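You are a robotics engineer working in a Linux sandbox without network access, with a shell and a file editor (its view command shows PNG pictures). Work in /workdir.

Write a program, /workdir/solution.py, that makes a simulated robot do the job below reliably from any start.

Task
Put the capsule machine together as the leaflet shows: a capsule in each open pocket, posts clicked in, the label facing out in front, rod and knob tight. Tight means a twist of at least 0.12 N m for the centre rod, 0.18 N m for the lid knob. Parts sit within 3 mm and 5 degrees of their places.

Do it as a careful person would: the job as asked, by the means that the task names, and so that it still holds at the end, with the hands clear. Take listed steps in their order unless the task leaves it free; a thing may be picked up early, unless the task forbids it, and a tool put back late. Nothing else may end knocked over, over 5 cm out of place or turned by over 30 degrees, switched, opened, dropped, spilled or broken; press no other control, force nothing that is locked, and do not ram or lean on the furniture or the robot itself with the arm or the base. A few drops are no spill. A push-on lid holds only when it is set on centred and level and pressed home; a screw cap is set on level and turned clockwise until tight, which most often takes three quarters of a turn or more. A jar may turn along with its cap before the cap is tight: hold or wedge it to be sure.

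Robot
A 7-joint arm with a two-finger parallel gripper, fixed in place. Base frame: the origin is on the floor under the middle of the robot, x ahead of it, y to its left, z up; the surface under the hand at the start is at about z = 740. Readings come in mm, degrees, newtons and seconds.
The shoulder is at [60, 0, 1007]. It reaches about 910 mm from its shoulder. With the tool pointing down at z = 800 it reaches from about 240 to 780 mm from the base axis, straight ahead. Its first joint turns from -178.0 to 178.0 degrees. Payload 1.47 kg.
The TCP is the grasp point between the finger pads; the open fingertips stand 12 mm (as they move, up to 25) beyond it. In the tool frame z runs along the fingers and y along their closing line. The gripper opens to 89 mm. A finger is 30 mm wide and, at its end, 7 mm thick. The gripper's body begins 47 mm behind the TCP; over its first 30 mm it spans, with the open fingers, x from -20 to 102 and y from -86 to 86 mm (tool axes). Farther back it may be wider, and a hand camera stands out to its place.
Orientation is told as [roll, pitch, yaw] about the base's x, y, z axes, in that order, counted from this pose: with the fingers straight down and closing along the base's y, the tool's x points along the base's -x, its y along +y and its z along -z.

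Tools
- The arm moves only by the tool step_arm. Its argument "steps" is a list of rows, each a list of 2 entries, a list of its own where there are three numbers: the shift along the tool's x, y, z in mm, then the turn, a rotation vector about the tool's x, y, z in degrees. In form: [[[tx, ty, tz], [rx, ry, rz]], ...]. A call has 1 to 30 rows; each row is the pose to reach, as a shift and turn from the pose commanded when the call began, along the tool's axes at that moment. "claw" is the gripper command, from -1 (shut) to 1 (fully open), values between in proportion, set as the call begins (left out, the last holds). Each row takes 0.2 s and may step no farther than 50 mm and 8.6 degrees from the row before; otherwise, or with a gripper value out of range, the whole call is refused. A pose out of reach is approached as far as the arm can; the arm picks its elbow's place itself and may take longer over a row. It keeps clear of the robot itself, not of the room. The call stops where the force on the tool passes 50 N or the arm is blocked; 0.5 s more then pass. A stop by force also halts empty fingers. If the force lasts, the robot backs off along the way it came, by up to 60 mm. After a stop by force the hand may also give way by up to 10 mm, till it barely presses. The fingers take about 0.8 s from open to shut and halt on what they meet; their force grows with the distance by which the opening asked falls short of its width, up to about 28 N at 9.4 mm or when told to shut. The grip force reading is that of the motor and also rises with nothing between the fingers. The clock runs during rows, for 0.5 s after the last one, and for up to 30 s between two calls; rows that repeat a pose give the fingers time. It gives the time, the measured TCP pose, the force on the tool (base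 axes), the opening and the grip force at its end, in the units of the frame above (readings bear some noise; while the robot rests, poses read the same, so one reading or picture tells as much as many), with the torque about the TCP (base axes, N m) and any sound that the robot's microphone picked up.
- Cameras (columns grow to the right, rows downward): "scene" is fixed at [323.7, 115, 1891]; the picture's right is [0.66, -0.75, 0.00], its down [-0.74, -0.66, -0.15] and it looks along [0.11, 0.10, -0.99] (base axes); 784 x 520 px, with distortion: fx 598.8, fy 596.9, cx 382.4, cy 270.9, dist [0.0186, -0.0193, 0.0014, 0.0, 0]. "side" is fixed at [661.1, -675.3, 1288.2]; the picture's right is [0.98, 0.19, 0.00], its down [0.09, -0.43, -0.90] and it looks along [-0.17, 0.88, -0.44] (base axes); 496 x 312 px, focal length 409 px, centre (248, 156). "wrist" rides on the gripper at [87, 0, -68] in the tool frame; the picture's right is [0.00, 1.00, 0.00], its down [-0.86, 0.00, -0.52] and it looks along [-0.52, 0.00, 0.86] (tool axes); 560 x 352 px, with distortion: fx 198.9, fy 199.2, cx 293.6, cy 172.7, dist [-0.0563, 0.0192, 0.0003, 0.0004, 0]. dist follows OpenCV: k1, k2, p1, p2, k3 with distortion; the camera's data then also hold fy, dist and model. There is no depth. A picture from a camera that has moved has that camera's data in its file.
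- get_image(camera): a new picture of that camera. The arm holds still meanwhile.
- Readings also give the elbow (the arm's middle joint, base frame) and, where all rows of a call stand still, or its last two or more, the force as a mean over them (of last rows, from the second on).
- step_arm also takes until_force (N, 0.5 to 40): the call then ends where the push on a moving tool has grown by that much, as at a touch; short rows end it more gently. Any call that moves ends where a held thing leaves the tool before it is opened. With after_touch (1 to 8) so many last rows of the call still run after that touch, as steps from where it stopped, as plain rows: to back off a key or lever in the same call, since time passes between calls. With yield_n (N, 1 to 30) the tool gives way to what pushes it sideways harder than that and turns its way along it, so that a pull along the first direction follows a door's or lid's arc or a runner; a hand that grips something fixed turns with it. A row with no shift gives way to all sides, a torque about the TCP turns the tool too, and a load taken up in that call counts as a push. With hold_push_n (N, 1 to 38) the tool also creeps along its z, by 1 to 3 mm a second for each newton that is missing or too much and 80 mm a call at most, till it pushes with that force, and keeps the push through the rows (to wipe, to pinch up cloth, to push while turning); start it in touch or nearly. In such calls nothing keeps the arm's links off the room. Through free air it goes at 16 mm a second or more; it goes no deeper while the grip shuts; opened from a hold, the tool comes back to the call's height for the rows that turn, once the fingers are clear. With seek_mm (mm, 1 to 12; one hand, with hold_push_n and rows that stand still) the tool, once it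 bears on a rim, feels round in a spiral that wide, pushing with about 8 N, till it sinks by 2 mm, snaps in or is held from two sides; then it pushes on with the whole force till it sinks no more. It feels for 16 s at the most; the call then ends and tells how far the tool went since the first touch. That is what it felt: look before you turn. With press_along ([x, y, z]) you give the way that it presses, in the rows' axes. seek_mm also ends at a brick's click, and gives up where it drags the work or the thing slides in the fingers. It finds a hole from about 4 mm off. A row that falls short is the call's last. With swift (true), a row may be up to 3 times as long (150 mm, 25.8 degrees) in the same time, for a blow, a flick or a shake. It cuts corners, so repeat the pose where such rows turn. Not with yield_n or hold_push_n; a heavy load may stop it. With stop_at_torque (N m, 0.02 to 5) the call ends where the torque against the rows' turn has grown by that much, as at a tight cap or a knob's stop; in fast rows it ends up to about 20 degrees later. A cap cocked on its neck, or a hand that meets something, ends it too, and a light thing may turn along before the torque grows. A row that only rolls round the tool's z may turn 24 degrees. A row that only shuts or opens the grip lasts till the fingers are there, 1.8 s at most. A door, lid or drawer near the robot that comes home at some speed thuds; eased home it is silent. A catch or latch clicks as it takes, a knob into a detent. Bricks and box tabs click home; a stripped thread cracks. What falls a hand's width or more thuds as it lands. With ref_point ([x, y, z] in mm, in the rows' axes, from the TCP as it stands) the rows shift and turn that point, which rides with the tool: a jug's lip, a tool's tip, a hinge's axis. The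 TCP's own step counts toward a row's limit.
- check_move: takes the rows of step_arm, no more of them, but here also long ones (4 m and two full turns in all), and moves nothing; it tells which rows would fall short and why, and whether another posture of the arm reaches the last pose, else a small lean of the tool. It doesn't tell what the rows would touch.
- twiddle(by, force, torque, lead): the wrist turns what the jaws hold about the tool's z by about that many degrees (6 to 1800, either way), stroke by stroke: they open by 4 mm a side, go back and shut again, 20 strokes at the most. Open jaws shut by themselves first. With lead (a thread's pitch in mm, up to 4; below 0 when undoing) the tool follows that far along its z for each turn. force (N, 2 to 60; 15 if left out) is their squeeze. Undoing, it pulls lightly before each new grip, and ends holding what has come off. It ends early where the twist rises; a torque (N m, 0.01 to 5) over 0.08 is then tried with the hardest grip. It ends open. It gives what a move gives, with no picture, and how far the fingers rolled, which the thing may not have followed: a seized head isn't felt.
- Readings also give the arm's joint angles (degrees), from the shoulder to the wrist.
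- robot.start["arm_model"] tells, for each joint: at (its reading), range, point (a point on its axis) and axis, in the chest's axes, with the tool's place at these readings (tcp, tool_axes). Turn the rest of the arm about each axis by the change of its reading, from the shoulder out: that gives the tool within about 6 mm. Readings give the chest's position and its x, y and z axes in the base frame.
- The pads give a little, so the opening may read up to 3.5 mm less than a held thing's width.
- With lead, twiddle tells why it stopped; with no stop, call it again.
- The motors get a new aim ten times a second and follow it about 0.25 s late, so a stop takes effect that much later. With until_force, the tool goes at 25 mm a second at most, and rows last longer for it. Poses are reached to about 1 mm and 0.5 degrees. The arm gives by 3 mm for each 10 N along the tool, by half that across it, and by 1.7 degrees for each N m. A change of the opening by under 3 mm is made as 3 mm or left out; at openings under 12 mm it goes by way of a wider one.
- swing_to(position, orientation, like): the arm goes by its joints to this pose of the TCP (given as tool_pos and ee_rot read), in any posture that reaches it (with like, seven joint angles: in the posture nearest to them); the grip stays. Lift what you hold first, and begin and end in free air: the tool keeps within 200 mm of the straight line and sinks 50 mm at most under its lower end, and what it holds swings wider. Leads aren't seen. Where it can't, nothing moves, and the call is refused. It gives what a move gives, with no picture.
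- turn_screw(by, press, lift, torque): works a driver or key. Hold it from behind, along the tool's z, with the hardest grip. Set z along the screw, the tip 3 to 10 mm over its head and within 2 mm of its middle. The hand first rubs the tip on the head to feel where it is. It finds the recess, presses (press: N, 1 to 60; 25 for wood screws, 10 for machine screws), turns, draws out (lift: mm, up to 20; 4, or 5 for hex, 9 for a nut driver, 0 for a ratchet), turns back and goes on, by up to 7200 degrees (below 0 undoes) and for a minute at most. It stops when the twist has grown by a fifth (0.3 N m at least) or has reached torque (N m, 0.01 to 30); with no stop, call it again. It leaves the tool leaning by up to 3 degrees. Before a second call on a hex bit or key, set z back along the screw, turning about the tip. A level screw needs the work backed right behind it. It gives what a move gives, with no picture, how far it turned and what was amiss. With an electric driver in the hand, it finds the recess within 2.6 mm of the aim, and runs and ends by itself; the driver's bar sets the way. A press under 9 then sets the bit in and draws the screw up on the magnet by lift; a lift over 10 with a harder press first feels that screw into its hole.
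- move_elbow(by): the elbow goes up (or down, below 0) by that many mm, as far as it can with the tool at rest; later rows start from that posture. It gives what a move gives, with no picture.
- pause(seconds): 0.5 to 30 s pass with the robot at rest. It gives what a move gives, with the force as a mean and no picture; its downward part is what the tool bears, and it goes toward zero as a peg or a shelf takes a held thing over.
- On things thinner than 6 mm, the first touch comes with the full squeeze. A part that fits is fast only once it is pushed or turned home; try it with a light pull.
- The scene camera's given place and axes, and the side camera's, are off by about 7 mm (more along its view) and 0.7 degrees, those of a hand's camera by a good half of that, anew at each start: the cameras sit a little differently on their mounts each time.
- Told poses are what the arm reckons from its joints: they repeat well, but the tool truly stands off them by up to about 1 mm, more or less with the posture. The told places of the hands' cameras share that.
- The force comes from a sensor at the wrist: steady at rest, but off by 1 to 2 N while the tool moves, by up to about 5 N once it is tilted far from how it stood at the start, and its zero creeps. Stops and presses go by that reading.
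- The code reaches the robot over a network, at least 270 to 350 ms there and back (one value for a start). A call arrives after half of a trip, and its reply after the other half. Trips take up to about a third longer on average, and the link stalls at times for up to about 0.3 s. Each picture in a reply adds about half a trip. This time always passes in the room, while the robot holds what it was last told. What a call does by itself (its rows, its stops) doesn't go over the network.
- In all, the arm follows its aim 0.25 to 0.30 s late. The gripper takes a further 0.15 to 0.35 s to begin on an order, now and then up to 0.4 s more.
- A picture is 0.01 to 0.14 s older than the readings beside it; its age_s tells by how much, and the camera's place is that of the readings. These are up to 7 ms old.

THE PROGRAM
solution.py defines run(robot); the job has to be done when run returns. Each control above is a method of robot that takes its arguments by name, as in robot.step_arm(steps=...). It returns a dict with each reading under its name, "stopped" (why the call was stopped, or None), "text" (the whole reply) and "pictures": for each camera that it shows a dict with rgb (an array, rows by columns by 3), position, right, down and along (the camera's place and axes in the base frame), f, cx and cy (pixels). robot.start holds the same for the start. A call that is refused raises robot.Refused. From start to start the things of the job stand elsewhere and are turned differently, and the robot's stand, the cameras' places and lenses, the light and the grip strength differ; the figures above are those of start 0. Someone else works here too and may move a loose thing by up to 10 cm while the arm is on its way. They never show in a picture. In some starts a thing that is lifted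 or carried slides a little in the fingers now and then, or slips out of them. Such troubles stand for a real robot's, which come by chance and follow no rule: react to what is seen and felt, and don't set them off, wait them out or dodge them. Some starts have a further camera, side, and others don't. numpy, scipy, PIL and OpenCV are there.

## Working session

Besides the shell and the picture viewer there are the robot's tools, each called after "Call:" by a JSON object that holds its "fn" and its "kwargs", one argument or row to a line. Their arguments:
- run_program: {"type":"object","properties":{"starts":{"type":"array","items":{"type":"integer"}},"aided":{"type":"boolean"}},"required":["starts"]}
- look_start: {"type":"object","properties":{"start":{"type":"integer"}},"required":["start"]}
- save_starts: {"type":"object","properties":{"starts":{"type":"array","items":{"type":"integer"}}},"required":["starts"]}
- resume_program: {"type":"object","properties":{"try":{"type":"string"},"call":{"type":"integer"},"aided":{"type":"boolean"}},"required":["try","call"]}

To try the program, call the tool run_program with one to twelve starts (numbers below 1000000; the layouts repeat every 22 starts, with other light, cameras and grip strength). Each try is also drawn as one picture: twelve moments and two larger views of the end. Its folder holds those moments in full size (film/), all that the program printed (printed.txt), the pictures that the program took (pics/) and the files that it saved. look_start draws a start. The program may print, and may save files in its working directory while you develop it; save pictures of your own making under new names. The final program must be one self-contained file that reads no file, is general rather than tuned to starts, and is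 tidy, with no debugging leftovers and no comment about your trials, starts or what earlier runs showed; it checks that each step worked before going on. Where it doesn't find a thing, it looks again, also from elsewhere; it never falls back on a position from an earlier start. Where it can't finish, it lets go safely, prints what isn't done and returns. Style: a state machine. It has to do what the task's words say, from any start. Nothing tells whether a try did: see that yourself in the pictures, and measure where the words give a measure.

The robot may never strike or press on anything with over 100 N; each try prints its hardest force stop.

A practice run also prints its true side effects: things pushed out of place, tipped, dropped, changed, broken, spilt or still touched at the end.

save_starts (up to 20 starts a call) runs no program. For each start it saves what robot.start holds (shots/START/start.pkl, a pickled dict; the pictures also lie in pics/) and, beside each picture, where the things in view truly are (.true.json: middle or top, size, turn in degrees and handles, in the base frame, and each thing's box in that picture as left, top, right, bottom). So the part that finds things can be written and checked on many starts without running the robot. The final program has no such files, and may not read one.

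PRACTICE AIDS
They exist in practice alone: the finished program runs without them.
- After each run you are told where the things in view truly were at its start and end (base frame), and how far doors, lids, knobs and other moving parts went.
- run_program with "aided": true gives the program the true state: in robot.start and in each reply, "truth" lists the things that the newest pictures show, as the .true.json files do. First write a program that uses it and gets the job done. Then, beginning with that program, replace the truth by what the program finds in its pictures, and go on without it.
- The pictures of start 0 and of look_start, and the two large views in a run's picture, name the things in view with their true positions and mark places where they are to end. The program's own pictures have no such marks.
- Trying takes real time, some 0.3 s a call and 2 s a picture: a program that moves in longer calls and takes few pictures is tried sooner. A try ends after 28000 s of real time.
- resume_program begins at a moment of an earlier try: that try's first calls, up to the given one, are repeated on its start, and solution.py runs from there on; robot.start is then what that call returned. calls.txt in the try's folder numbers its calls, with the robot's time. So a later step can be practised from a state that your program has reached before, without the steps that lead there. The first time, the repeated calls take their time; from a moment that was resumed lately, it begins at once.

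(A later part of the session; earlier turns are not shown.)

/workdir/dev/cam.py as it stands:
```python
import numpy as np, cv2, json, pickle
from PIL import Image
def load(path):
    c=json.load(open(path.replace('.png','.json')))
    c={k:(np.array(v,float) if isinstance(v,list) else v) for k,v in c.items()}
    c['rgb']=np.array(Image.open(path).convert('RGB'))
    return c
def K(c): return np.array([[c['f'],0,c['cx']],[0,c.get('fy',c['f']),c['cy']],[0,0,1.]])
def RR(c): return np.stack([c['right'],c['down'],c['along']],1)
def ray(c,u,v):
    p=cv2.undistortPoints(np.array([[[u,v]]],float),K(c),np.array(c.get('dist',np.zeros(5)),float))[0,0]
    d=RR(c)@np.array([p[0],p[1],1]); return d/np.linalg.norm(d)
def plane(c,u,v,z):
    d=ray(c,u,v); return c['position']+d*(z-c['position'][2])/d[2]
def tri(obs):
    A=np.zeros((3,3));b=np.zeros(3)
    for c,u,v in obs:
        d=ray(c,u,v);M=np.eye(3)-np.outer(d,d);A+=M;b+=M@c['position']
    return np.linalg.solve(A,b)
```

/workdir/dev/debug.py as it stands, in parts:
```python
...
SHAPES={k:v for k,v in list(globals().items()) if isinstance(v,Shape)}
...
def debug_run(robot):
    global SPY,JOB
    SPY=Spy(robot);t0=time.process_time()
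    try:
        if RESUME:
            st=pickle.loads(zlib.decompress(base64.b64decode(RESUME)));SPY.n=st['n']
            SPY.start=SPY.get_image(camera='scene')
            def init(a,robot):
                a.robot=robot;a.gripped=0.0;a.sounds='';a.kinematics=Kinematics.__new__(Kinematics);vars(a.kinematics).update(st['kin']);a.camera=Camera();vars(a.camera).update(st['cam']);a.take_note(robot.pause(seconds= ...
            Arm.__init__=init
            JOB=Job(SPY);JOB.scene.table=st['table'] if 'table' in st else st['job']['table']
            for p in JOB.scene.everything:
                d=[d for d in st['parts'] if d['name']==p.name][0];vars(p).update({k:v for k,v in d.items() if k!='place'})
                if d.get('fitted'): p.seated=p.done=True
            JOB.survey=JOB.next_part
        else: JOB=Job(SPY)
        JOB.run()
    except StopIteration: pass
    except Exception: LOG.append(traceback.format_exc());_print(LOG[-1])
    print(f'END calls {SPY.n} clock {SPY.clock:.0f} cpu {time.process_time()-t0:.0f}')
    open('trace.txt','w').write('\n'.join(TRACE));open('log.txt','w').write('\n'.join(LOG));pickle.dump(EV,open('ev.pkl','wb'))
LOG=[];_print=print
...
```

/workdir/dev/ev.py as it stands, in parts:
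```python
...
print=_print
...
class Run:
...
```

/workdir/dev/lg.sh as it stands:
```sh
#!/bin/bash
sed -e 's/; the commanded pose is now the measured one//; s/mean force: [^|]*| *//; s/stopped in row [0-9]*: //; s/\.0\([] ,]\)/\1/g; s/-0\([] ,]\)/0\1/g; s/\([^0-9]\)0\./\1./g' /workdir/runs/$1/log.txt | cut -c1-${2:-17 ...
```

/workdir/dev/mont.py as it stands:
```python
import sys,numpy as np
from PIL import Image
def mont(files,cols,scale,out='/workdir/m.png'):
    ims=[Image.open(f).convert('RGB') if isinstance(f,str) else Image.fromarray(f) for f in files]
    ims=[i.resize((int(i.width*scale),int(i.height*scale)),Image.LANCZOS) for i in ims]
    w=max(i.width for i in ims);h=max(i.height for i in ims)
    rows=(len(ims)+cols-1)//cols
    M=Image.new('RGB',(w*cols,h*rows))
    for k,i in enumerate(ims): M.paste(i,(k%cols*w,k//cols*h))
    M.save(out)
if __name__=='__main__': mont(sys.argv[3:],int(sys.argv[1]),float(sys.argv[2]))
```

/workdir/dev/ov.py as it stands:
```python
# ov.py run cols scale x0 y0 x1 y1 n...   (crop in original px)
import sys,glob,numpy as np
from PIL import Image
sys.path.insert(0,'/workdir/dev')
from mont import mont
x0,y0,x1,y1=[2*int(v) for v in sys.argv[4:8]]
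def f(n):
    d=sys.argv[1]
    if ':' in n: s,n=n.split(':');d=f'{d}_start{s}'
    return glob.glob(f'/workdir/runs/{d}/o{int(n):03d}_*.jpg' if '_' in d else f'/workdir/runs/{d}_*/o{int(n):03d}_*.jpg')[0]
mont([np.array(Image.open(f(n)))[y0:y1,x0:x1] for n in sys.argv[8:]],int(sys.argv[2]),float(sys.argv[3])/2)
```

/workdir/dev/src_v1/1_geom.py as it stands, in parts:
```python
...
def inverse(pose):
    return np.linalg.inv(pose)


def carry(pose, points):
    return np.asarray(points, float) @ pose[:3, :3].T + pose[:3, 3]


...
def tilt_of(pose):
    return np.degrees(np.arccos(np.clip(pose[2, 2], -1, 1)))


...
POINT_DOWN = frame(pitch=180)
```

```bash
cd /workdir; bash dev/lg.sh 015_start8 150 | grep -v "stock\|body q\|plan score" | sed -n 1,150p
```

```text
6@8 label 0 [.   .31]
14@24 calibrated .90 [4 -.3 4 / .1 -.4 0] body [553.4 285 740 / 0 0 -132.2] leaflet True
14@24 === coin drawer
16@32 close q .82 change [.3 -.3 0 / 0 0 -1.3] at [452.2 170.3 740 / 0 0 116.2]
20@40 grip w 5.9 F [0, 0, .3] miss [-.   .1 -.4]
25@48 inhand q .86 [-.5 .2 .1 / 0 .8 0] slid q .91 [-2.4 .2 .4 / 0 2.9 0] w 5.9
28@59 sunk [-.6 -.1 -.2 / 0 .1 -.1] F [0, -.2, .4] M [.03, -.03, .01]
32@64 placed q .95 [.3 0 0 / 0 0 -.3]
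32@64 === coin mechanism
34@68 close q .90 change [0 .6 0 / 0 0 -.3] at [575.7 101.5 740 / 0 0 -56.7]
38@76 SETBACK
coin mechanism: the fingers shut to 28.4 mm instead of 24.8 mm
54@104 search [('[573.9 100.3 740 / 0 0 -56.6]', (.95)), ('[311.8 145.4 740 / 0 0 -.1]', (.25)), ('[735.7 296.2 740 / 0 0 133.7]', (.1))]
56@113 close q .95 change [0 .7 0 / 0 0 0] at [574.4 100.7 740 / 0 0 -56.6]
60@121 SETBACK
coin mechanism: the fingers shut to 28.8 mm instead of 24.8 mm
75@147 search [('[573.3 100.2 740 / 0 0 -56.5]', (.96)), ('[522.6 357.5 781.1 / 1.4 2.4 -134.3]', (.09)), ('[471.6 84.5 740 / 0 0 29.8]', (.04))]
77@155 close q .96 change [.2 .2 0 / 0 0 -.3] at [573.6 100.1 740 / 0 0 -56.8]
81@163 SETBACK
coin mechanism: the fingers shut to 28.4 mm instead of 24.8 mm
97@191 search [('[572.3 99.8 740 / 0 0 -56.8]', (.94)), ('[319.2 135.5 740 / 0 0 16.9]', (.21)), ('[464 -21.8 740 / 0 0 -42.9]', (.21))]
99@200 close q .95 change [.1 .4 0 / 0 0 0] at [572.7 99.8 740 / 0 0 -56.9]
103@208 SETBACK
coin mechanism: the fingers shut to 28.4 mm instead of 24.8 mm
106@213 SKIPPED coin mechanism
106@213 === deck plate
110@219 close q 1.00 change [.1 .6 0 / 0 0 0] at [430.5 461.7 740 / 0 0 -144.8]
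114@227 grip w 20 F [.2, .5, .2] miss [-.1 -.4  .2]
119@235 inhand q .99 [.4 .1 -.5 / .1 .1 .1] slid q .99 [.4 .1 -.5 / .2 .1 .1] w 20.0
121@240 sunk [-.7 .1 .5 / -.1 .2 -.1] F [.2, .2, .7] M [-.11, .04, .01]
125@245 placed q .99 [.9 .1 0 / 0 0 -.2]
125@245 === capsule wheel
127@248 close q .97 change [-.1 0 0 / 0 0 -.1] at [309.6 319.5 740 / 0 0 -147.9]
131@257 grip w 28.8 F [0, .4, .1] miss [-.3  .3  .1]
136@263 inhand q .93 [.5 .3 -.6 / .1 -.1 0] slid q .93 [.6 .2 -.6 / 0 -.1 0] w 28.8
138@270 sunk [-.4 .4 .6 / -.1 0 0] F [0, -.1, .4] M [.06, -.02, 0]
142@275 placed q .93 [.7 -.1 0 / 0 0 -.1]
142@275 === brush plate
146@281 close q .89 change [1.5 -.4 .3 / 0 -1.1 0] at [379 112.3 738.2 / .1 -27.4 51.9]
150@290 grip w 5.9 F [-.8, 1.3, .4] miss [ .2 -.4 -.1]
155@298 inhand q .86 [-1 0 -.2 / 0 .3 .1] slid q .97 [-1.4 0 -.1 / 0 .8 .1] w 5.9
157@303 sunk [-.4 -.3 12.3 / -.1 .1 -.2] F [0, -.3, .4] M [0, -.01, .02]
159@307 sunk [.8 .7 .1 / .1 .2 .2] F [1, .7, .8] M [.02, -.02, 0]
163@312 placed q .78 [.5 -.1 0 / 0 0 .3]
163@312 === capsule 1
165@318 close q .88 change [-.5 -.1 0 / 0 0 0] at [545.7 28.5 740 / 0 0 -150]
169@326 grip w 29.5 F [-.3, .1, .4] miss [ .1 -.1  .7]
174@333 inhand q .65 [-.4 .1 -.2 / 0 0 0] slid q .71 [-2.9 0 2.9 / 0 2.1 0] w 29.5
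176@339 sunk [-.4 -.6 -.1 / -.2 -.1 0] F [-.4, 0, .8] M [0, -.09, 0]
180@344 placed q .72 [.1 .9 0 / 0 0 0]
180@344 === capsule 2
182@347 close q .85 change [.5 -.5 0 / 0 0 0] at [665.7 -25.8 740 / 0 0 180]
186@356 grip w 29.2 F [-.3, 0, .4] miss [ .2 -.2  .5]
191@362 inhand q .68 [-.3 0 -.2 / 0 .1 0] slid q .79 [8.9 .5 -10.7 / 0 -8.7 0] w 29.2
194@368 sunk [-3.2 1.1 20.6 / .3 1 0] F [-.5, .5, -.4] M [-.06, -.09, -.02]
197@373 sunk [-1.7 -.7 21.8 / .1 .4 .2] F [-1, .4, .9] M [-.09, -.09, -.03]
200@378 sunk [-3.4 -.2 19.9 / .3 .9 -.1] F [-.8, .5, .2] M [-.06, -.12, -.03]
203@383 sunk [-3.1 -.5 19.7 / .5 .7 0] F [-.7, .8, .6] M [-.04, -.13, -.02]
206@388 sunk [-3.2 .2 19.5 / .6 .6 .1] F [-.8, 1.2, .3] M [-.06, -.17, -.03]
209@394 sunk [-3 -.4 19.5 / .1 1.1 .3] F [-.2, 1.1, .3] M [-.03, -.13, -.02]
212@399 sunk [-3.2 -.3 19.3 / .2 .5 -.1] F [-.4, .6, .5] M [-.01, -.11, -.02]
215@404 sunk [-2.9 .3 19.3 / .4 .5 .1] F [-.8, 1, .5] M [-.04, -.1, -.01]
218@410 sunk [-3.2 -.5 19.7 / .1 1 .2] F [-.3, .4, .4] M [-.05, -.11, -.02]
221@415 sunk [-3.1 -.2 19.1 / .3 .5 .3] F [-.3, .3, .9] M [.05, -.09, 0]
224@421 sunk [-3 0 19.5 / .3 1 .1] F [-.8, .8, .4] M [-.04, -.12, -.02]
227@426 sunk [-2.9 -.5 19.3 / .4 .8 .1] F [-.6, .7, -.1] M [-.06, -.12, -.03]
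230@432 sunk [-2.7 .7 20.5 / .2 .3 -.2] F [-.6, 1, .9] M [-.04, -.13, -.02]
230@432 SETBACK
capsule 2: it does not go in
232@433 inhand q .40 [-.1 -.2 0 / 0 0 0] slid q .84 [1.6 0 -4.9 / 0 -16 0] w 28.8
235@439 sunk [-3.2 .7 21.1 / .1 .3 -.4] F [.5, 2.6, -.4] M [-.08, -.16, -.12]
238@444 sunk [-2.3 .2 23.6 / .1 .4 0] F [0, 2, -.3] M [-.1, -.16, -.11]
241@449 sunk [-4 -.3 20 / .3 .5 -.2] F [-.3, 2, -.1] M [-.13, -.12, -.13]
244@454 sunk [-3.8 0 19.7 / .1 .3 .3] F [-.6, 2, .4] M [-.17, -.1, -.14]
247@459 sunk [-2.7 .5 21.7 / .1 .3 0] F [-.6, 1.8, .2] M [-.12, -.14, -.12]
250@464 sunk [-1.6 .2 24.3 / .2 .2 -.1] F [-.2, 1.7, 0] M [-.1, -.18, -.11]
253@470 sunk [-4.1 -1 19.4 / .1 .3 .3] F [-.6, 1.5, .1] M [-.15, -.15, -.08]
256@475 sunk [-2.9 .6 22.3 / 0 .5 .4] F [-.5, 2.2, 0] M [-.13, -.12, -.12]
259@480 sunk [-2.4 -.9 23.5 / .2 .1 .2] F [0, 1.9, -.2] M [-.11, -.2, -.12]
262@485 sunk [-3.9 -.4 19.8 / -.2 .3 0] F [-.8, 1.9, .8] M [-.17, -.08, -.14]
265@490 sunk [-3.6 .1 21.3 / -.1 .8 .3] F [-.4, 1.9, -.2] M [-.14, -.16, -.12]
268@495 sunk [-4.1 -1 19.9 / 0 .7 -.1] F [-.4, 2, -.3] M [-.11, -.19, -.14]
271@500 sunk [-3.9 .2 19.9 / -.2 .4 0] F [-.7, 1.6, .1] M [-.14, -.12, -.12]
274@505 sunk [-2.8 .6 22 / .2 .5 -.2] F [-.7, 1.9, 0] M [-.1, -.15, -.12]
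277@510 sunk [-4.2 -.9 19 / 0 .2 .1] F [-.8, 1.6, .5] M [-.12, -.12, -.13]
280@515 sunk [-3.1 .3 21.6 / 0 .8 .1] F [-.5, 2.1, .1] M [-.11, -.15, -.13]
283@521 sunk [-3.5 -1 20.7 / .3 .6 -.1] F [.5, 2.1, -.8] M [-.12, -.18, -.14]
286@526 sunk [-3.8 1.5 19.6 / 0 .3 0] F [-.7, 1.7, .6] M [-.12, -.09, -.14]
289@531 sunk [-3.4 -.6 21.4 / .2 .8 -.3] F [-.7, 1.2, -.1] M [-.04, -.18, -.1]
292@536 sunk [-3.6 .2 19.5 / .2 .4 -.2] F [.8, 2.8, .5] M [-.07, -.14, -.13]
295@542 sunk [-3.6 .4 20.3 / .2 1 -.2] F [-.4, 2.4, .3] M [-.12, -.16, -.15]
298@547 sunk [-4.1 -1.4 18.8 / 0 .6 .1] F [-.5, 1.2, .8] M [-.12, -.12, -.12]
301@552 sunk [-4.1 -.3 19.4 / 0 .6 .3] F [-1.1, 1.4, .1] M [-.12, -.12, -.13]
304@558 sunk [-3.9 -1 19.2 / .2 .6 -.2] F [-.4, 1.8, -.2] M [-.09, -.11, -.12]
307@563 sunk [-3.9 1.1 19 / .2 0 .2] F [1, 3.7, .2] M [-.1, -.16, -.15]
307@563 SETBACK
capsule 2: it does not go in
311@568 inhand q .84 [-.2 0 .1 / 0 -.1 0] slid q .93 [-7.4 -.2 5.2 / 0 -10.2 0] w 28.8
313@572 sunk [-.2 -.2 16.1 / -.1 0 0] F [-1.5, .8, -.1] M [-.12, -.22, -.06]
315@575 sunk [.6 -.2 16.2 / -.1 0 0] F [-1.3, .9, -.6] M [-.12, -.21, -.06]
317@578 sunk [.6 -.9 15.9 / -.1 0 0] F [-1.1, .8, -.3] M [-.11, -.16, -.05]
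319@582 sunk [-.8 .4 16 / -.1 0 0] F [-1.5, .9, -.2] M [-.13, -.19, -.07]
321@585 sunk [0 .8 16 / .5 .1 0] F [-1.5, 1, .1] M [-.13, -.2, -.07]
323@588 sunk [.5 0 15.9 / -.1 0 0] F [-1.3, .9, .1] M [-.13, -.18, -.06]
325@591 sunk [-1.3 -1.4 15.8 / -.1 0 0] F [-1.3, 1, 0] M [-.14, -.19, -.07]
327@595 sunk [0 1.4 15.7 / -.1 0 0] F [-1.3, 1.1, .1] M [-.13, -.19, -.07]
329@598 sunk [.8 -1.1 15.8 / -.1 0 0] F [-1.6, .7, 0] M [-.1, -.22, -.06]
331@601 sunk [-1.4 .6 15.6 / .2 -.2 -.3] F [-1.4, 1.3, .5] M [-.17, -.17, -.09]
333@604 sunk [.9 .5 15.7 / .2 -.2 -.3] F [-1.4, 1, .1] M [-.14, -.2, -.06]
335@608 sunk [-.2 -1.6 15.8 / .1 .2 .2] F [-1.4, .9, -.3] M [-.12, -.21, -.06]
337@611 sunk [-1.4 1.5 16 / .1 .3 .2] F [-1.2, .9, -.1] M [-.13, -.22, -.06]
339@614 sunk [2.3 -.1 15.7 / -.3 -.3 .2] F [-1.3, 1, -.2] M [-.14, -.23, -.07]
341@618 sunk [-1.7 -.9 15.7 / .2 -.3 -.3] F [-1.3, 1, -.2] M [-.13, -.23, -.06]
343@621 sunk [1.1 1.6 15.6 / 0 .2 -.3] F [-1.6, .8, .1] M [-.12, -.2, -.06]
345@624 sunk [-.4 -2.4 15.5 / 0 .1 .2] F [-1.5, .6, 0] M [-.1, -.21, -.05]
347@627 sunk [-1.3 2.2 15.6 / 0 .1 .2] F [-1.3, 1, .1] M [-.12, -.19, -.06]
349@631 sunk [1.9 -1.6 15.5 / -.2 -.1 0] F [-1.5, .8, 0] M [-.11, -.21, -.07]
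351@634 sunk [-3 .1 15.6 / -.2 -.1 0] F [-1.3, 1, -.1] M [-.14, -.22, -.07]
353@637 sunk [2 1.6 15.2 / .3 0 0] F [-1.4, .8, -.4] M [-.12, -.21, -.07]
355@641 sunk [-1.1 -2.6 15.5 / -.2 0 0] F [-1.4, .7, -.2] M [-.11, -.21, -.06]
357@644 sunk [.1 2.6 15.2 / -.2 0 0] F [-1.4, 1, .2] M [-.13, -.2, -.08]
359@647 sunk [.7 -1.7 15.5 / .3 .1 0] F [-1.4, 1, .1] M [-.14, -.2, -.07]
361@650 sunk [-2.2 .2 15.2 / -.2 -.1 0] F [-1.5, .8, 0] M [-.11, -.2, -.07]
361@650 SETBACK
capsule 2: it does not go in
363@652 inhand q .70 [-.6 0 .3 / 0 -.5 0] slid q .84 [-1.4 .1 1 / 0 -1.8 0] w 28.8
365@656 sunk [-.3 .4 13.9 / .3 -.2 -.1] F [-1.3, .8, -.3] M [-.11, -.23, -.07]
367@660 sunk [.9 0 14 / -.3 .1 -.1] F [-1.6, 1, -.3] M [-.16, -.24, -.09]
369@663 sunk [1.1 -1 13.8 / .3 -.1 0] F [-1.2, .9, -.1] M [-.13, -.2, -.08]
371@666 sunk [-1.3 .3 13.7 / .3 -.2 0] F [-1.7, 1.2, -.2] M [-.16, -.25, -.09]
373@669 sunk [0 1 14.1 / -.4 .1 0] F [-1.5, .9, 0] M [-.12, -.21, -.08]
375@673 sunk [1.6 0 13.7 / .3 -.1 0] F [-1.2, 1, 0] M [-.14, -.18, -.08]
377@676 sunk [-.7 -1.3 14 / -.4 .3 0] F [-1.6, .9, -.1] M [-.15, -.23, -.08]
379@679 sunk [0 1.5 13.6 / .3 -.1 0] F [-1.5, 1, -.1] M [-.12, -.23, -.07]
381@683 sunk [1.6 .1 13.7 / -.3 -.2 0] F [-1.2, .8, 0] M [-.12, -.21, -.06]
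383@687 sunk [-1.7 -.3 13.6 / .2 -.2 .1] F [-1.3, 1, -.2] M [-.13, -.21, -.08]
385@690 sunk [.8 1.2 13.8 / .1 .3 .1] F [-1.5, .9, -.4] M [-.14, -.25, -.08]
387@693 sunk [.8 -1.5 13.6 / .2 -.1 .1] F [-1.6, 1, .1] M [-.13, -.24, -.06]
389@696 sunk [-1.5 1.3 13.8 / -.3 -.2 0] F [-1.5, .9, -.1] M [-.15, -.22, -.08]
391@700 sunk [2.1 -1.4 13.8 / .2 0 .1] F [-1.6, .8, -.5] M [-.11, -.25, -.06]
393@704 sunk [-1.8 -.9 13.7 / -.3 0 -.5] F [-1.7, 1, -.1] M [-.12, -.28, -.07]
395@707 sunk [1.5 2.3 13.6 / .2 .1 .1] F [-1.9, .9, -.1] M [-.13, -.27, -.07]
397@710 sunk [-.1 -2.7 13.7 / .2 .1 .1] F [-1.8, .8, 0] M [-.13, -.25, -.08]
399@713 sunk [-.7 2.5 13.8 / -.3 -.1 .1] F [-1.8, .7, -.1] M [-.1, -.26, -.06]
401@717 sunk [1.7 -1.4 13.3 / .2 0 -.4] F [-1.7, .7, -.5] M [-.12, -.29, -.06]
403@720 sunk [-1.9 .1 13.2 / .2 -.1 .1] F [-1.8, .8, 0] M [-.1, -.29, -.05]
405@723 sunk [2 1.4 13.6 / -.3 -.3 .1] F [-2, .8, -.1] M [-.11, -.28, -.06]
407@726 sunk [-.5 -2.4 13.5 / 0 .4 .2] F [-1.9, 1.1, .1] M [-.14, -.26, -.07]
409@730 sunk [-.1 2.7 13.2 / .2 -.2 -.4] F [-1.6, 1, -.2] M [-.12, -.28, -.06]
411@733 sunk [1 -2.2 13.5 / .3 0 .2] F [-1.8, .9, -.1] M [-.12, -.27, -.06]
```

```bash
cd /workdir; cat > dev/lg2.sh <<'E'
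#!/bin/bash
# compact log: collapses runs of "sunk"
bash /workdir/dev/lg.sh $1 ${2:-150} | grep -v "stock\|body q\|plan score\|SETBACK" | sed -e 's/ M \[[^]]*\]//' | awk '/ sunk /{n++; last=$0; if(n<=2) print; next} {if(n>2) print "   ...(" n ") " last; n=0; print}'
E
for s in 11 12 15 18; do echo "## $s"; bash dev/lg2.sh 015_start$s | awk '/===/{p=$3" "$4} /inhand/{q=$4; for(i=1;i<=NF;i++) if($i=="slid") sq=$(i+2); if(sq+0>q+0.1 && sq+0>0.6) print p": "$0}'; done
```

```text
## 11
coin drawer: 25@54 inhand q .73 [-.4 -.4 .2 / .1 1.5 0] slid q .85 [-6.7 -.2 0 / .1 6.9 0] w 5.9
capsule 2: 191@377 inhand q .69 [-.3 -.1 -.2 / 0 .3 0] slid q .80 [-2 -.2 1.5 / 0 3.6 0] w 28.9
capsule 3: 208@412 inhand q .66 [-.2 0 -.1 / 0 0 0] slid q .81 [1.4 -.1 -2 / 0 -.2 0] w 29.2
post 4: 399@952 inhand q .33 [-.9 .3 -.3 / 0 .1 0] slid q .95 [1.4 -.1 1.3 / 0 2.1 0] w 18.1
post 4: 481@1095 inhand q .64 [-.6 -.1 -.3 / 0 -.2 0] slid q .92 [-10.7 .2 6.1 / 0 -7.5 0] w 18.1
front pane: 520@1182 inhand q .52 [-.5 .1 -.1 / 0 .2 0] slid q .78 [-5.4 0 9.8 / .2 -25.3 -.1] w 3.0
plain pane: 591@1356 inhand q .41 [.3 .2 0 / 0 0 0] slid q .73 [10.9 .1 .1 / 0 -7.2 0] w 3.0
plain pane: 613@1402 inhand q .60 [.4 .1 0 / 0 .2 0] slid q 1.00 [.4 .1 -.9 / 0 4.2 0] w 3.0
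## 12
capsule 2: 214@396 inhand q .60 [.2 .1 0 / 0 .1 0] slid q .77 [7.5 0 -9.8 / 0 -6.1 0] w 28.9
capsule 2: 245@444 inhand q .67 [-.2 -.2 .2 / 0 -.3 0] slid q .81 [-.8 -.3 1.2 / 0 -1.5 0] w 28.9
capsule 2: 324@574 inhand q .42 [-.6 .2 -.2 / 0 0 0] slid q .79 [-3.7 .1 4.4 / 0 -11.4 0] w 28.9
plain pane: 628@1355 inhand q .32 [.1 -.3 0 / 0 0 0] slid q .79 [-2.3 -.3 10.7 / -.3 -17.8 -.1] w 2.9
plain pane: 650@1397 inhand q .65 [0 -.7 0 / 0 0 -.1] slid q .80 [-7.6 .1 9 / -.1 -14.8 0] w 2.9
plain pane: 672@1440 inhand q .45 [.5 -.6 0 / 0 -.1 -.1] slid q .77 [10.3 -.5 3.9 / 0 -7.2 -.1] w 2.9
## 15
coin drawer: 25@52 inhand q .73 [-.1 .3 -.2 / -.1 .7 .1] slid q .88 [1.7 .7 -1.5 / -.1 -.5 .1] w 5.9
capsule 3: 214@397 inhand q .76 [.3 0 .1 / 0 -.2 0] slid q .88 [5.9 .1 -6.8 / 0 -17.1 0] w 29.0
post 4: 669@1330 inhand q .00 [0 0 0 / 0 0 0] slid q .63 [1 -.2 8.8 / 0 16.3 .2] w 17.8
post 4: 721@1412 inhand q .00 [0 0 0 / 0 0 0] slid q .76 [1 .1 -8.2 / 0 -16.3 0] w 17.8
front pane: 745@1459 inhand q .68 [.7 .1 0 / 0 -.2 0] slid q .81 [.1 0 -1.1 / -.1 -2.1 .1] w 2.8
plain pane: 768@1504 inhand q .55 [-.9 .1 -.1 / 0 .2 0] slid q .81 [6.3 .7 6.1 / 0 -9.9 .1] w 2.8
plain pane: 790@1546 inhand q .42 [.4 0 0 / 0 0 0] slid q .71 [8.5 -.1 2.6 / 0 -1.5 0] w 2.8
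## 18
coin drawer: 25@52 inhand q .81 [.8 -.1 -.4 / .1 .9 -.1] slid q .95 [-2.4 -.2 -.7 / .1 4.5 -.1] w 5.9
brush plate: 156@296 inhand q .82 [-.6 .3 .2 / 0 -.3 0] slid q .96 [-1 .4 1.8 / 0 0 -.1] w 5.9
front pane: 442@971 inhand q .55 [-.9 .4 -.1 / 0 0 .1] slid q .72 [-1.1 .4 -1.8 / -.1 -1.4 .1] w 2.7
plain pane: 464@1018 inhand q .74 [1.7 .2 .1 / .1 .2 0] slid q .91 [3.1 .1 .5 / 0 -1.3 0] w 2.7
```

```bash
cd /workdir; python3 dev/ov.py 015 4 3.5 240 190 350 320 8:174 8:191 8:232 8:311
```

```text
(no output)
```

View /workdir/m.png

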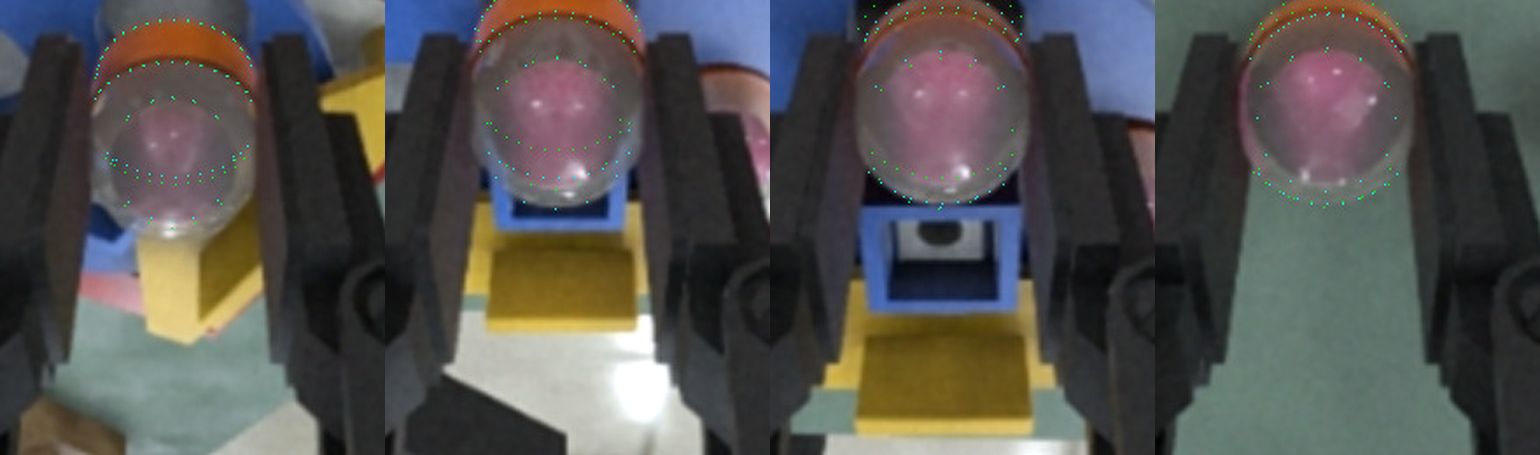

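```bash
cd /workdir/dev; cat > t6.py <<'E'
from ev import *
TN={'DRAWER':'coin drawer','MECHANISM':'coin mechanism','DECK':'deck plate','WHEEL':'capsule wheel','BRUSH':'brush plate','CAPSULE':'toy capsule','POST':'corner post','PANE':'pane','LID':'machine lid','ROD':'rod','KNOB':'knob'}
def true_of(e,name,pose):
    sh=SHAPES[name];c=carry(pose,sh.middle)
    T=e['truth'];T=T['things'] if isinstance(T,dict) else T
    T=[t for t in (T or []) if TN[name] in t['name']]
    if not T: return None,c
    return min(T,key=lambda t:np.linalg.norm(t['centre']-c)),c
if __name__=='__main__':
  for s in sys.argv[2:]:
    R=Run(f'{sys.argv[1]}_start{s}');print('##',s)
    for e in R.ev:
        if e['tag']!='inhand': continue
        tool=e['told']@inverse(e['mount']);name=e['fits'][0][0];pose=tool@e['held']
        t,c=true_of(e,name,pose)
        if t is None: print(e['n'],name,'-');continue
        d=(t['centre']-c)@tool[:3,:3]
        print(e['n'],name[:4],d.round(1),'tilt',t['tilt'],int(tilt_of(pose)),'h',int(tilt_of(tool@POINT_DOWN)),end=' | ')
    print()
E
python3 t6.py 015 8 11 12 15 18 | sed 's/  */ /g'
```

```text
## 8
25 DRAW [-0.5 -0.2 -0.5] tilt 0 0 h 0 | 119 DECK [ 0.1 -0.5 -0.4] tilt 0 0 h 0 | 136 WHEE [ 0.5 -0.3 0. ] tilt 0 0 h 0 | 155 BRUS [-0.2 -0.8 -1.2] tilt 0 0 h 0 | 174 CAPS [ 0.4 0.2 -0.7] tilt 0 0 h 0 | 191 CAPS [ 0.6 -0.4 0.2] tilt 0 0 h 0 | 232 CAPS [-7.4 -0.7 10.2] tilt 12 0 h 8 | 311 CAPS [-9.6 -0.1 12.1] tilt 4 0 h 24 | 363 CAPS [-9.3 0.1 12.2] tilt 1 0 h 24 | 415 CAPS [-7.8 -0.4 10.4] tilt 1 0 h 26 | 482 CAPS [ 0.7 -0.5 -0.4] tilt 0 0 h 0 | 501 ROD -
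552 POST [-154.5 -352.2 105.9] tilt 0 0 h 0 | 586 POST [ 1.4 -0.2 -0.2] tilt 0 0 h 0 | 617 POST [ 0.5 -0.3 -0. ] tilt 0 0 h 0 | 649 POST [-141.7 -1.6 29.2] tilt 0 0 h 0 | 774 PANE [ 0.5 0. -0.2] tilt 0 0 h 0 | 846 LID [ 0.4 -0.1 -0.4] tilt 0 0 h 24 | 864 KNOB -

## 11
25 DRAW [-0.2 -0.1 -0.1] tilt 0 0 h 19 | 119 DECK [-0.2 0.1 -0.1] tilt 0 0 h 0 | 137 WHEE [ 0.1 -0.7 0.2] tilt 0 0 h 0 | 157 BRUS [-1.2 -0.1 0.1] tilt 1 0 h 0 | 174 CAPS [0.2 0.1 0.7] tilt 0 0 h 0 | 191 CAPS [ 0.3 -0.6 -0.1] tilt 0 0 h 0 | 208 CAPS [0.2 0.1 0.6] tilt 0 0 h 0 | 227 ROD -
337 POST [ 0.1 -0.2 1.6] tilt 0 0 h 0 | 367 POST [-0.1 -0.7 1.2] tilt 0 0 h 0 | 399 POST [-142.9 -0.4 28.1] tilt 0 0 h 0 | 427 POST [-141.6 -1. 32.7] tilt 0 0 h 1 | 481 POST [ 30.5 344. -48.8] tilt 0 0 h 2 | 520 PANE [-0.5 -0.7 0.2] tilt 0 0 h 9 | 591 PANE [ 0.3 -0.6 0.1] tilt 0 0 h 0 | 613 PANE [-0.9 -0. 7.4] tilt 1 0 h 19 | 668 LID [0.2 0. 0.1] tilt 0 0 h 45 | 686 KNOB -

## 12
46 DRAW [0.4 0.1 0.7] tilt 0 0 h 0 | 141 DECK [ 0.6 0.1 -0.2] tilt 0 0 h 0 | 159 WHEE [ 1. -0.5 0.9] tilt 0 0 h 0 | 179 BRUS [ 0.6 0. -0.1] tilt 0 0 h 14 | 196 CAPS [ 1.5 -0.3 0.2] tilt 0 0 h 0 | 214 CAPS [ 0.1 -0.3 0.3] tilt 0 0 h 0 | 245 CAPS [-5.8 -0.4 10.3] tilt 2 0 h 5 | 324 CAPS [-5. -0.4 7. ] tilt 10 0 h 7 | 353 CAPS [ 0.6 -0.2 0.2] tilt 0 0 h 0 | 371 CAPS [ 0.4 -0.7 0.2] tilt 0 0 h 0 | 390 ROD -
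480 POST [-23.8 1.7 63.8] tilt 0 180 h 75 | 500 POST [ 0.3 -1.3 0.1] tilt 0 0 h 0 | 576 POST [-142. 141.1 28.2] tilt 0 0 h 0 | 606 PANE [-0.6 0. 0.5] tilt 0 0 h 0 | 628 PANE [ 0.9 -0.6 0.6] tilt 0 0 h 0 | 650 PANE [ 0.1 -0.8 0.8] tilt 0 0 h 0 | 672 PANE [ 0.6 -0.7 -0.2] tilt 0 0 h 0 | 692 LID [-0. -0.3 0.9] tilt 0 0 h 24 | 711 KNOB -

## 15
25 DRAW [ 0.8 -0.5 -0.5] tilt 0 0 h 0 | 120 DECK [-0.2 -0. -0. ] tilt 0 0 h 0 | 138 WHEE [ 0.2 -0.4 -0.2] tilt 0 0 h 0 | 162 BRUS [0.9 0.4 0.1] tilt 0 0 h 15 | 179 CAPS [-0.3 -0.5 -0.6] tilt 0 0 h 0 | 197 CAPS [ 0.2 -0.4 -0. ] tilt 0 0 h 0 | 214 CAPS [ 0.8 -0.5 0.1] tilt 0 0 h 15 | 253 CAPS [-5. -1.1 6.9] tilt 26 0 h 31 | 325 CAPS [-4.8 -0.9 6.5] tilt 26 0 h 32 | 377 CAPS [-5.2 -1.1 6.4] tilt 23 0 h 32 | 429 CAPS [-5.1 -1.2 6.8] tilt 20 0 h 32 | 496 ROD -
542 POST [ 204.2 -413.5 105.1] tilt 0 0 h 0 | 575 POST [ 1. -0.8 0. ] tilt 0 0 h 0 | 606 POST [-0.4 -1.3 0.4] tilt 1 0 h 0 | 669 POST [ 27.7 142.7 -0.6] tilt 0 0 h 89 | 721 POST [ 28. 143.9 -3. ] tilt 0 0 h 106 | 725 POST [ 144.2 -8.5 -104.6] tilt 0 90 h 2 | 745 PANE [ 1.9 -0.9 -0.1] tilt 0 0 h 0 | 768 PANE [-1.1 -1. -0.3] tilt 0 0 h 0 | 790 PANE [ 0.6 -0.7 -0.4] tilt 0 0 h 0 | 855 LID [ 0.5 -0.7 0.3] tilt 0 0 h 49 | 875 KNOB -

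## 18
25 DRAW [-0.3 0.3 -0. ] tilt 0 0 h 0 | 118 DECK [-0.7 -0.7 0.5] tilt 0 0 h 0 | 136 WHEE [-0.5 -1.1 -0. ] tilt 0 0 h 0 | 156 BRUS [-0.6 -1. 1.3] tilt 0 0 h 10 | 173 CAPS [ 0.1 -1.4 0.1] tilt 0 0 h 0 | 191 CAPS [-0.9 0.2 0.3] tilt 0 0 h 0 | 209 CAPS [ 0.3 -0.7 0. ] tilt 0 0 h 0 | 228 ROD -
283 POST [ 13.9 -314.3 106.4] tilt 0 0 h 0 | 313 POST [ 0.5 -0.6 -0.2] tilt 0 0 h 0 | 346 POST [-0.2 -0.4 -0. ] tilt 1 0 h 9 | 410 POST [ -0.2 141.6 27.3] tilt 0 0 h 0 | 442 PANE [-1.7 -0.2 0.3] tilt 0 0 h 0 | 464 PANE [-0.3 -1.5 0.3] tilt 0 0 h 0 | 487 PANE [-0.4 -0.2 -0.5] tilt 0 0 h 50 | 519 PANE [-0.1 -1.2 -0.4] tilt 0 0 h 0 | 541 LID [-0.3 -1. -0.1] tilt 0 0 h 54 | 569 LID [-1.1 -1.3 -1.1] tilt 0 0 h 54 | 623 LID [ 0.1 -2.3 -0.9] tilt 0 0 h 54 | 652 LID [-0.4 -0.4 -0.1] tilt 0 0 h 49 | 672 KNOB -
```

```bash
cd /workdir; bash dev/lg2.sh 015_start11 140 | sed -n '/=== centre rod/,$p' | grep -v "heard: snap\| press F"
```

```text
214@423 === centre rod
218@431 close q .74 change [.2 .9 0 / 0 0 0] at [240.2 441.9 748 / 0 0 -105]
222@440 grip w 7 F [.1, .2, -.3] miss [.3 .1 .2]
227@447 inhand q .86 [-1.2 -.1 -.5 / 0 .4 0] slid q .89 [-2.1 -.1 2.4 / 0 -.1 0] w 7.0
229@457 sunk [-1 .7 6.3 / .2 .1 0] F [2.6, 2.1, -1]
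230@518 twiddle 971.2 fingers rolled: 900 | strokes: 7
231@579 twiddle 968.2 fingers rolled: 900 | strokes: 7
232@617   ! twiddle fingers rolled: 381 | strokes: 5 | stopped: the twist at the wrist rose to the torque asked for
232@617 twiddle 967.1 fingers rolled: 381 | strokes: 5 | stopped: the twist at the wrist rose to the torque asked for
239@631 top -.1 F [-.1, -.2, .5]
266@680 torques [0, .1, .13, .14, .15, .15, .18, .2, .2, .2, .17, .14, .04, .08, .14, .16, .23, .23, .21] -> .21
centre rod: tight at .21 N m
268@684 === post 1
274@694 close q .88 change [0 1 0 / 0 0 0] at [181.9 446.6 750 / 0 0 -119.9]
278@703 grip w 18.1 F [.2, 0, .4] miss [-.   .1  .2]
280@706   ! step_arm heard: thud | the held thing left the tool
post 1: it slipped out of the fingers
295@732 search [('[182.1 446.8 872.5 / -179.8 .2 151.1]', (.59)), ('[181.9 446.8 872.4 / -179.7 -.4 -30]', (.57)), ('[185.1 445.3 761 / 0 0 
post 1: there is no way to grip it
308@766 search [('[179.4 446.2 759.2 / 0 0 147.6]', (.54)), ('[179.4 446.2 759.2 / 0 0 -32.5]', (.53)), ('[182.2 446.9 870.5 / 179.9 0 -30.6
312@782 close q .47 change [-1.7 1.5 0 / 0 0 -1.5] at [181.6 446.9 759.2 / 0 0 -124]
post 1: it is not where it was seen
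324@802 search [('[182 446.6 872.1 / -179.7 -.3 59.9]', (.68)), ('[182 446.6 872.1 / 179.7 .3 -120.1]', (.68)), ('[182 446.4 872.4 / 179.2 .
post 1: there is no way to grip it
324@802 SKIPPED post 1
324@802 === post 2
328@820 close q .97 change [.2 1.4 0 / 0 0 -.2] at [209.6 493.9 750 / 0 0 -120.1]
332@829 grip w 18.1 F [.2, 0, .5] miss [-.3 -.3 -. ]
337@838 inhand q .95 [1.1 .1 .4 / 0 0 0] slid q .95 [1.6 .2 .2 / 0 .4 0] w 18.1
339@843 sunk [-.5 0 3 / .1 .1 .1] F [.1, .3, .4]
343@849 placed q 1.00 [-.2 .4 2 / 0 0 .6]
346@857 top 1.6 F [.1, .1, .9]
352@865 top .2 F [.2, .1, .8]
354@869 === post 3
358@875 close q .95 change [-.3 1.2 0 / 0 0 -.1] at [162 521.8 750 / 0 0 -120.1]
362@883 grip w 18.1 F [.2, .2, .5] miss [ .5 -.   .7]
367@892 inhand q .95 [.7 0 .3 / 0 .1 0] slid q .90 [7.2 0 -4 / 0 11.7 0] w 18.1
369@899 sunk [.2 .7 2.9 / .1 -.1 .1] F [.5, .4, 1.1]
373@905 placed q .94 [.9 .5 2 / 0 0 -.1]
376@913 top 1.3 F [.4, .2, 1.2]
383@922 top .2 F [.1, .3, 1.1]
385@926 === post 4
390@934 close q .83 change [-.1 1.1 0 / 0 0 .1] at [134.3 474.1 750 / 0 0 -119.8]
394@943 grip w 18.1 F [.5, .3, .6] miss [-.1  .1  .4]
399@952 inhand q .33 [-.9 .3 -.3 / 0 .1 0] slid q .95 [1.4 -.1 1.3 / 0 2.1 0] w 18.1
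401@957 sunk [-.4 .9 13 / .2 0 0] F [.5, .2, .5]
403@960 sunk [1.7 -1.1 13 / -.3 -.1 0] F [.3, .2, .7]
   ...(13) 425@998 sunk [.1 1 12.8 / .1 -.3 0] F [.5, .2, .8]
post 4: it does not go in
427@1000 inhand q .95 [-.2 0 -.1 / 0 -.2 0] slid q .95 [-.2 0 -.2 / 0 -.7 0] w 18.1
429@1004 sunk [-.1 -.6 12.4 / .1 .1 -.1] F [.5, .4, .8]
431@1008 sunk [-.1 -.1 12.7 / -.5 .1 -.1] F [.4, .6, .5]
   ...(25) 477@1089 sunk [-1.8 1.5 12.2 / .3 -.3 0] F [.3, .4, .6]
post 4: it does not go in
481@1095 inhand q .64 [-.6 -.1 -.3 / 0 -.2 0] slid q .92 [-10.7 .2 6.1 / 0 -7.5 0] w 18.1
483@1101 sunk [-.6 0 5.1 / -.1 .1 -.1] F [.3, .2, .7]
485@1104   ! step_arm heard: thud, thud
post 4: it was put down for a new grip
498@1127 search [('[109.8 439.8 851.5 / 179 6.9 46.3]', (.4)), ('[92.2 417.5 744.1 / 4 -11.2 -152]', (.35)), ('[103 428.2 740.3 / 0 0 45.9]'
505@1151 close q .34 change [0 12.1 -1.2 / .6 .2 1.7] at [118.6 431.6 852.9 / 179.4 6.6 44.6]
post 4: it is not where it was seen
505@1151 SKIPPED post 4
505@1151 === front pane
511@1161 close q .68 change [-.5 -.7 0 / 2.7 0 -.4] at [313.7 571.8 748 / 2.7 0 59.7]
515@1170 grip w 3 F [.1, .4, .6] miss [.  .3 .1]
520@1182 inhand q .52 [-.5 .1 -.1 / 0 .2 0] slid q .78 [-5.4 0 9.8 / .2 -25.3 -.1] w 3.0
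523@1195 sunk [-.2 -.3 0 / -.2 -.1 .1] F [0, .6, 1.1]
527@1201 placed q .80 [-.2 -.1 0 / 0 0 .2]
527@1201 === plain pane 1
533@1211 close q .54 change [.3 .6 0 / -2.9 0 -.1] at [280.8 591.1 748 / -2.9 0 -120]
537@1219 grip w 3 F [.2, .5, .6] miss [-.1 -.4  .3]
539@1223   ! step_arm the held thing left the tool
plain pane 1: it slipped out of the fingers
554@1250 search [('[398 519 744.7 / 74.8 .5 -120.7]', (.73)), ('[315 568 767.3 / -102.5 .2 -120.6]', (.73)), ('[315 567.9 767.1 / 102.4 -.2 
plain pane 1: there is no way to grip it
566@1285 search [('[398.4 518.8 745.8 / 76.4 .5 -120.7]', (.74)), ('[315.3 568 767.2 / -102.5 .4 -120.7]', (.74)), ('[315.3 568 767.2 / 102.
plain pane 1: there is no way to grip it
578@1318 search [('[398.1 519 746.3 / 76.8 -.4 -120.5]', (.76)), ('[315.1 568.1 767.7 / 102.7 .5 59.5]', (.75)), ('[398.2 519 746.4 / 77.5 -
plain pane 1: there is no way to grip it
578@1318 SKIPPED plain pane 1
578@1318 === plain pane 2
582@1339 close q .54 change [.4 .9 0 / -2.9 0 -.2] at [248.2 609.8 748 / -2.9 0 -120.1]
586@1348 grip w 3 F [.1, .3, 1] miss [ .1 -.3  .5]
591@1356 inhand q .41 [.3 .2 0 / 0 0 0] slid q .73 [10.9 .1 .1 / 0 -7.2 0] w 3.0
594@1368 sunk [-.4 0 0 / .1 0 .1] F [.1, .3, .7]
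598@1374 placed q .84 [1.6 -.8 0 / 0 0 .6]
598@1374 === plain pane 3
604@1385 close q .51 change [-.2 -.9 0 / 3 0 -.2] at [215.3 629 748 / 3 0 59.8]
608@1395 grip w 3 F [.2, .3, .7] miss [-.5 -.2 -. ]
613@1402 inhand q .60 [.4 .1 0 / 0 .2 0] slid q 1.00 [.4 .1 -.9 / 0 4.2 0] w 3.0
616@1413 sunk [-.2 .3 8.5 / -.1 .2 .1] F [-.2, .7, 1.6]
618@1417   ! step_arm heard: thud
620@1419 placed q .49 [-.8 -3.6 0 / 0 0 .1]
plain pane 3: it does not show in its place
632@1439 placed q .28 [-4.8 -.2 0 / 0 0 -1.6]
632@1439 search [('[695.7 442.9 745.9 / -91.7 .1 131.4]', (.97)), ('[621.5 377.4 743 / -88.4 -.1 -48.6]', (.97)), ('[695.7 442.9 745.9 / -91
plain pane 3: there is no way to grip it
644@1473 placed q .25 [-1.5 .6 0 / 0 0 -.3]
644@1473 search [('[695.5 443 746.3 / -91.6 .5 131.4]', (.98)), ('[695.5 443 746.3 / 91.6 -.5 -48.6]', (.98)), ('[621.3 377.5 743.1 / 88.1 .
plain pane 3: there is no way to grip it
656@1505 placed q .32 [-.1 .3 0 / 0 0 .4]
656@1505 search [('[621.5 377.5 743.6 / -88.6 0 -48.6]', (.96)), ('[621.5 377.5 743.7 / 88.6 0 131.4]', (.96)), ('[621.5 377.5 743.7 / 88.7 
plain pane 3: there is no way to grip it
656@1505 SKIPPED plain pane 3
656@1505 === lid
659@1526 close q .99 change [.9 .5 0 / 0 0 0] at [910.8 142.2 740 / 0 0 141.4]
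663@1536 grip w 39.6 F [-.2, .2, 1] miss [.2 .3 .4]
668@1546 inhand q .76 [0 -.3 .2 / 0 -.3 .2] slid q .79 [0 -.3 .3 / 0 -.4 .2] w 39.6
670@1554 sunk [.3 .1 -.8 / -.1 -.2 -.2] F [-.3, .3, .7]
674@1561 placed q .75 [.1 .7 0 / 0 0 -.6]
674@1561 === lid knob
677@1568 close q .85 change [.5 -.5 0 / 0 0 0] at [588.1 35.3 740 / 0 0 -180]
681@1576 grip w 27.4 F [-.1, .3, 1.1] miss [ .1 -.1  .3]
686@1583 inhand q .68 [-.6 0 -.1 / 0 .1 0] slid q .76 [-2.4 -.1 1.3 / 0 -1.5 0] w 27.4
688@1589 sunk [.2 -.6 3.4 / -.2 .1 -.1] F [-.6, .7, 1.2]
689@1653 twiddle 989.4 fingers rolled: 900 | strokes: 7
690@1682   ! twiddle fingers rolled: 298 | strokes: 4 | stopped: the twist at the wrist rose to the torque asked for
690@1682 twiddle 988.5 fingers rolled: 298 | strokes: 4 | stopped: the twist at the wrist rose to the torque asked for
697@1696 top -1.2 F [-.3, .3, 1.7]
728@1749 torques [-.02, .06, .17, .16, .16, .18, .17, .18, .18, .18, .18, .17, .18, .16, .15, .14, .13, .12, .1, .1, .05, .05, 0, -.01] -> .
lid knob: it is not tight yet
742@1772 placed q .77 [-.3 -.9 -.3 / 0 0 0]
745@1782 top -1.2 F [-.4, .2, 1.8]
753@1810   ! twiddle fingers rolled: 1 | strokes: 2 | stopped: the twist at the wrist rose to the torque asked for
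753@1810 twiddle 988.1 fingers rolled: 1 | strokes: 2 | stopped: the twist at the wrist rose to the torque asked for
760@1824 top -1.3 F [-.5, .3, 1.6]
776@1851 torques [-.03, .05, -.03, .01, .08, .14, .22, .24, .25, .25] -> .27
lid knob: tight at .27 N m
The capsule machine is assembled.
END calls 779 clock 1858 cpu 170
```

```bash
cd /workdir; ls runs/015_start11 | grep -E "o(28|29|30|54|55)" | tr '\n' ' '; grep -E "^(278|279|280|281|282|538|539|540) " runs/015_start11/trace.txt | sed 's/ M \[[^]]*\]//; s/ q \[[^]]*\]//' | cut -c1-230; grep -B2 "left the tool" runs/015_start{8,15}/trace.txt | sed 's/ M \[[^]]*\]//; s/ q \[[^]]*\]//; s/runs.015_//;s/trace.txt//' | cut -c1-230
```

```text
o285_search.jpg o287_search.jpg o289_search.jpg o291_search.jpg o293_search.jpg o295_search.jpg o297_search.jpg o299_search.jpg o301_search.jpg o304_search.jpg o306_search.jpg o308_search.jpg o544_search.jpg o546_search.jpg o548_search.jpg o550_search.jpg o552_search.jpg o554_search.jpg o556_search.jpg o558_search.jpg 278 step_arm {'steps': (1, [[0.0, -0.0, 0.0], [0.0, 0.0, -0.0]]), 'claw': -1.0} -> t 702.7 [181.8, 446.7, 861.1] [0.1, 0.1, -120.1] F [0.2, 0.0, 0.4] w 18.1 mean force: [0.11, -0.05, 0.26]
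279 step_arm {'steps': (3, [[0.0, -0.0, -25.0], [-0.0, 0.0, -0.0]])} -> t 704.2 [181.6, 446.7, 886.4] [0.1, 0.1, -120.1] F [0.1, -0.1, -0.4] w 18.1 
280 step_arm {'steps': (4, [[0.0, -0.0, -125.0], [0.0, 0.0, -0.0]])} -> t 706.5 [181.8, 446.6, 1011.3] [0.1, 0.1, -120.1] F [0.2, -0.2, -0.1] w 0.0 heard: thud | stopped in row 4: the held thing left the tool; the commanded pose i
281 step_arm {'steps': (1, [[0.0, -0.0, 0.0], [0.0, 0.0, -0.0]]), 'claw': -0.6846846846846847} -> t 708.0 [181.8, 446.5, 1011.2] [0.1, 0.1, -120.1] F [0.2, -0.1, -0.1] w 14.1 mean force: [0.12, -0.17, -0.08]
282 step_arm {'steps': (4, [[0.035, 0.035, -65.0], [0.0, -0.0, -0.0]])} -> t 709.8 [181.9, 446.2, 1076.3] [0.1, 0.1, -120.1] F [0.2, -0.1, 0.0] w 14.1 
538 step_arm {'steps': (3, [[0.0, -1.259, -24.968], [-0.0, -0.0, -0.0]])} -> t 1220.6 [284.3, 588.8, 872.7] [-2.8, 0.2, -120.0] F [-0.2, 0.2, -0.1] w 3.3 
539 step_arm {'steps': (7, [[-9.874, -9.753, -224.794], [-0.0, 0.0, -0.0]])} -> t 1222.8 [283.0, 583.1, 1009.2] [-2.8, 0.1, -120.0] F [-0.4, 0.3, 0.0] w 0.0 stopped in row 5: the held thing left the tool; the commanded pose is now
540 step_arm {'steps': (1, [[0.0, 0.0, -0.0], [-0.0, -0.0, 0.0]]), 'claw': -0.6846846846846847} -> t 1224.4 [283.0, 583.1, 1009.2] [-2.8, 0.2, -120.0] F [-0.1, 0.3, 0.5] w 14.1 mean force: [-0.21, 0.33, 0.51]
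start8/-674 step_arm {'steps': (10, [[-0.0, 0.0, 36.0], [0.0, -0.0, 0.0]]), 'until_force': 6} -> t 1351.8 [315.5, 518.5, 847.5] [4.3, -0.1, 30.8] F [-0.3, -0.3, -0.1] w 18.7 
start8/-675 step_arm {'steps': (1, [[0.0, -0.0, 0.0], [-0.0, -0.0, 0.0]]), 'claw': -1.0} -> t 1353.5 [315.7, 518.3, 847.5] [4.2, -0.1, 30.8] F [0.1, -0.9, 0.0] w 2.9 mean force: [-0.19, -0.58, -0.14]
start8/:676 step_arm {'steps': (3, [[0.001, 1.989, -24.921], [0.0, 0.0, -0.0]])} -> t 1355.5 [315.4, 518.7, 873.0] [4.3, -0.1, 30.8] F [-0.3, -0.3, -0.3] w 0.0 stopped in row 3: the held thing left the tool; the commanded pose is 
--
start15/-632 step_arm {'steps': (3, [[-0.0, 0.0, -25.0], [0.0, 0.0, 0.0]])} -> t 1261.6 [220.0, 541.2, 885.9] [0.1, 0.1, -142.0] F [0.7, 0.4, -0.8] w 17.8 
start15/-633 step_arm {'steps': (3, [[0.0, 0.0, -100.0], [0.0, 0.0, 0.0]])} -> t 1263.4 [218.9, 541.1, 985.8] [0.1, 0.0, -142.0] F [0.6, 0.0, -0.7] w 17.8 
start15/:634 swing_to {} -> t 1265.4 [399.2, 278.1, 994.3] [0.0, 0.4, -128.8] F [4.9, -4.4, 1.7] w 0.0 heard: thud | stopped: the held thing left the tool; the commanded pose is now the measured one
```

```bash
cd /workdir; python3 dev/ov.py 015 3 2.2 180 60 410 260 11:291 11:293 11:295 11:550 11:552 11:554
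```

```text
(no output)
```

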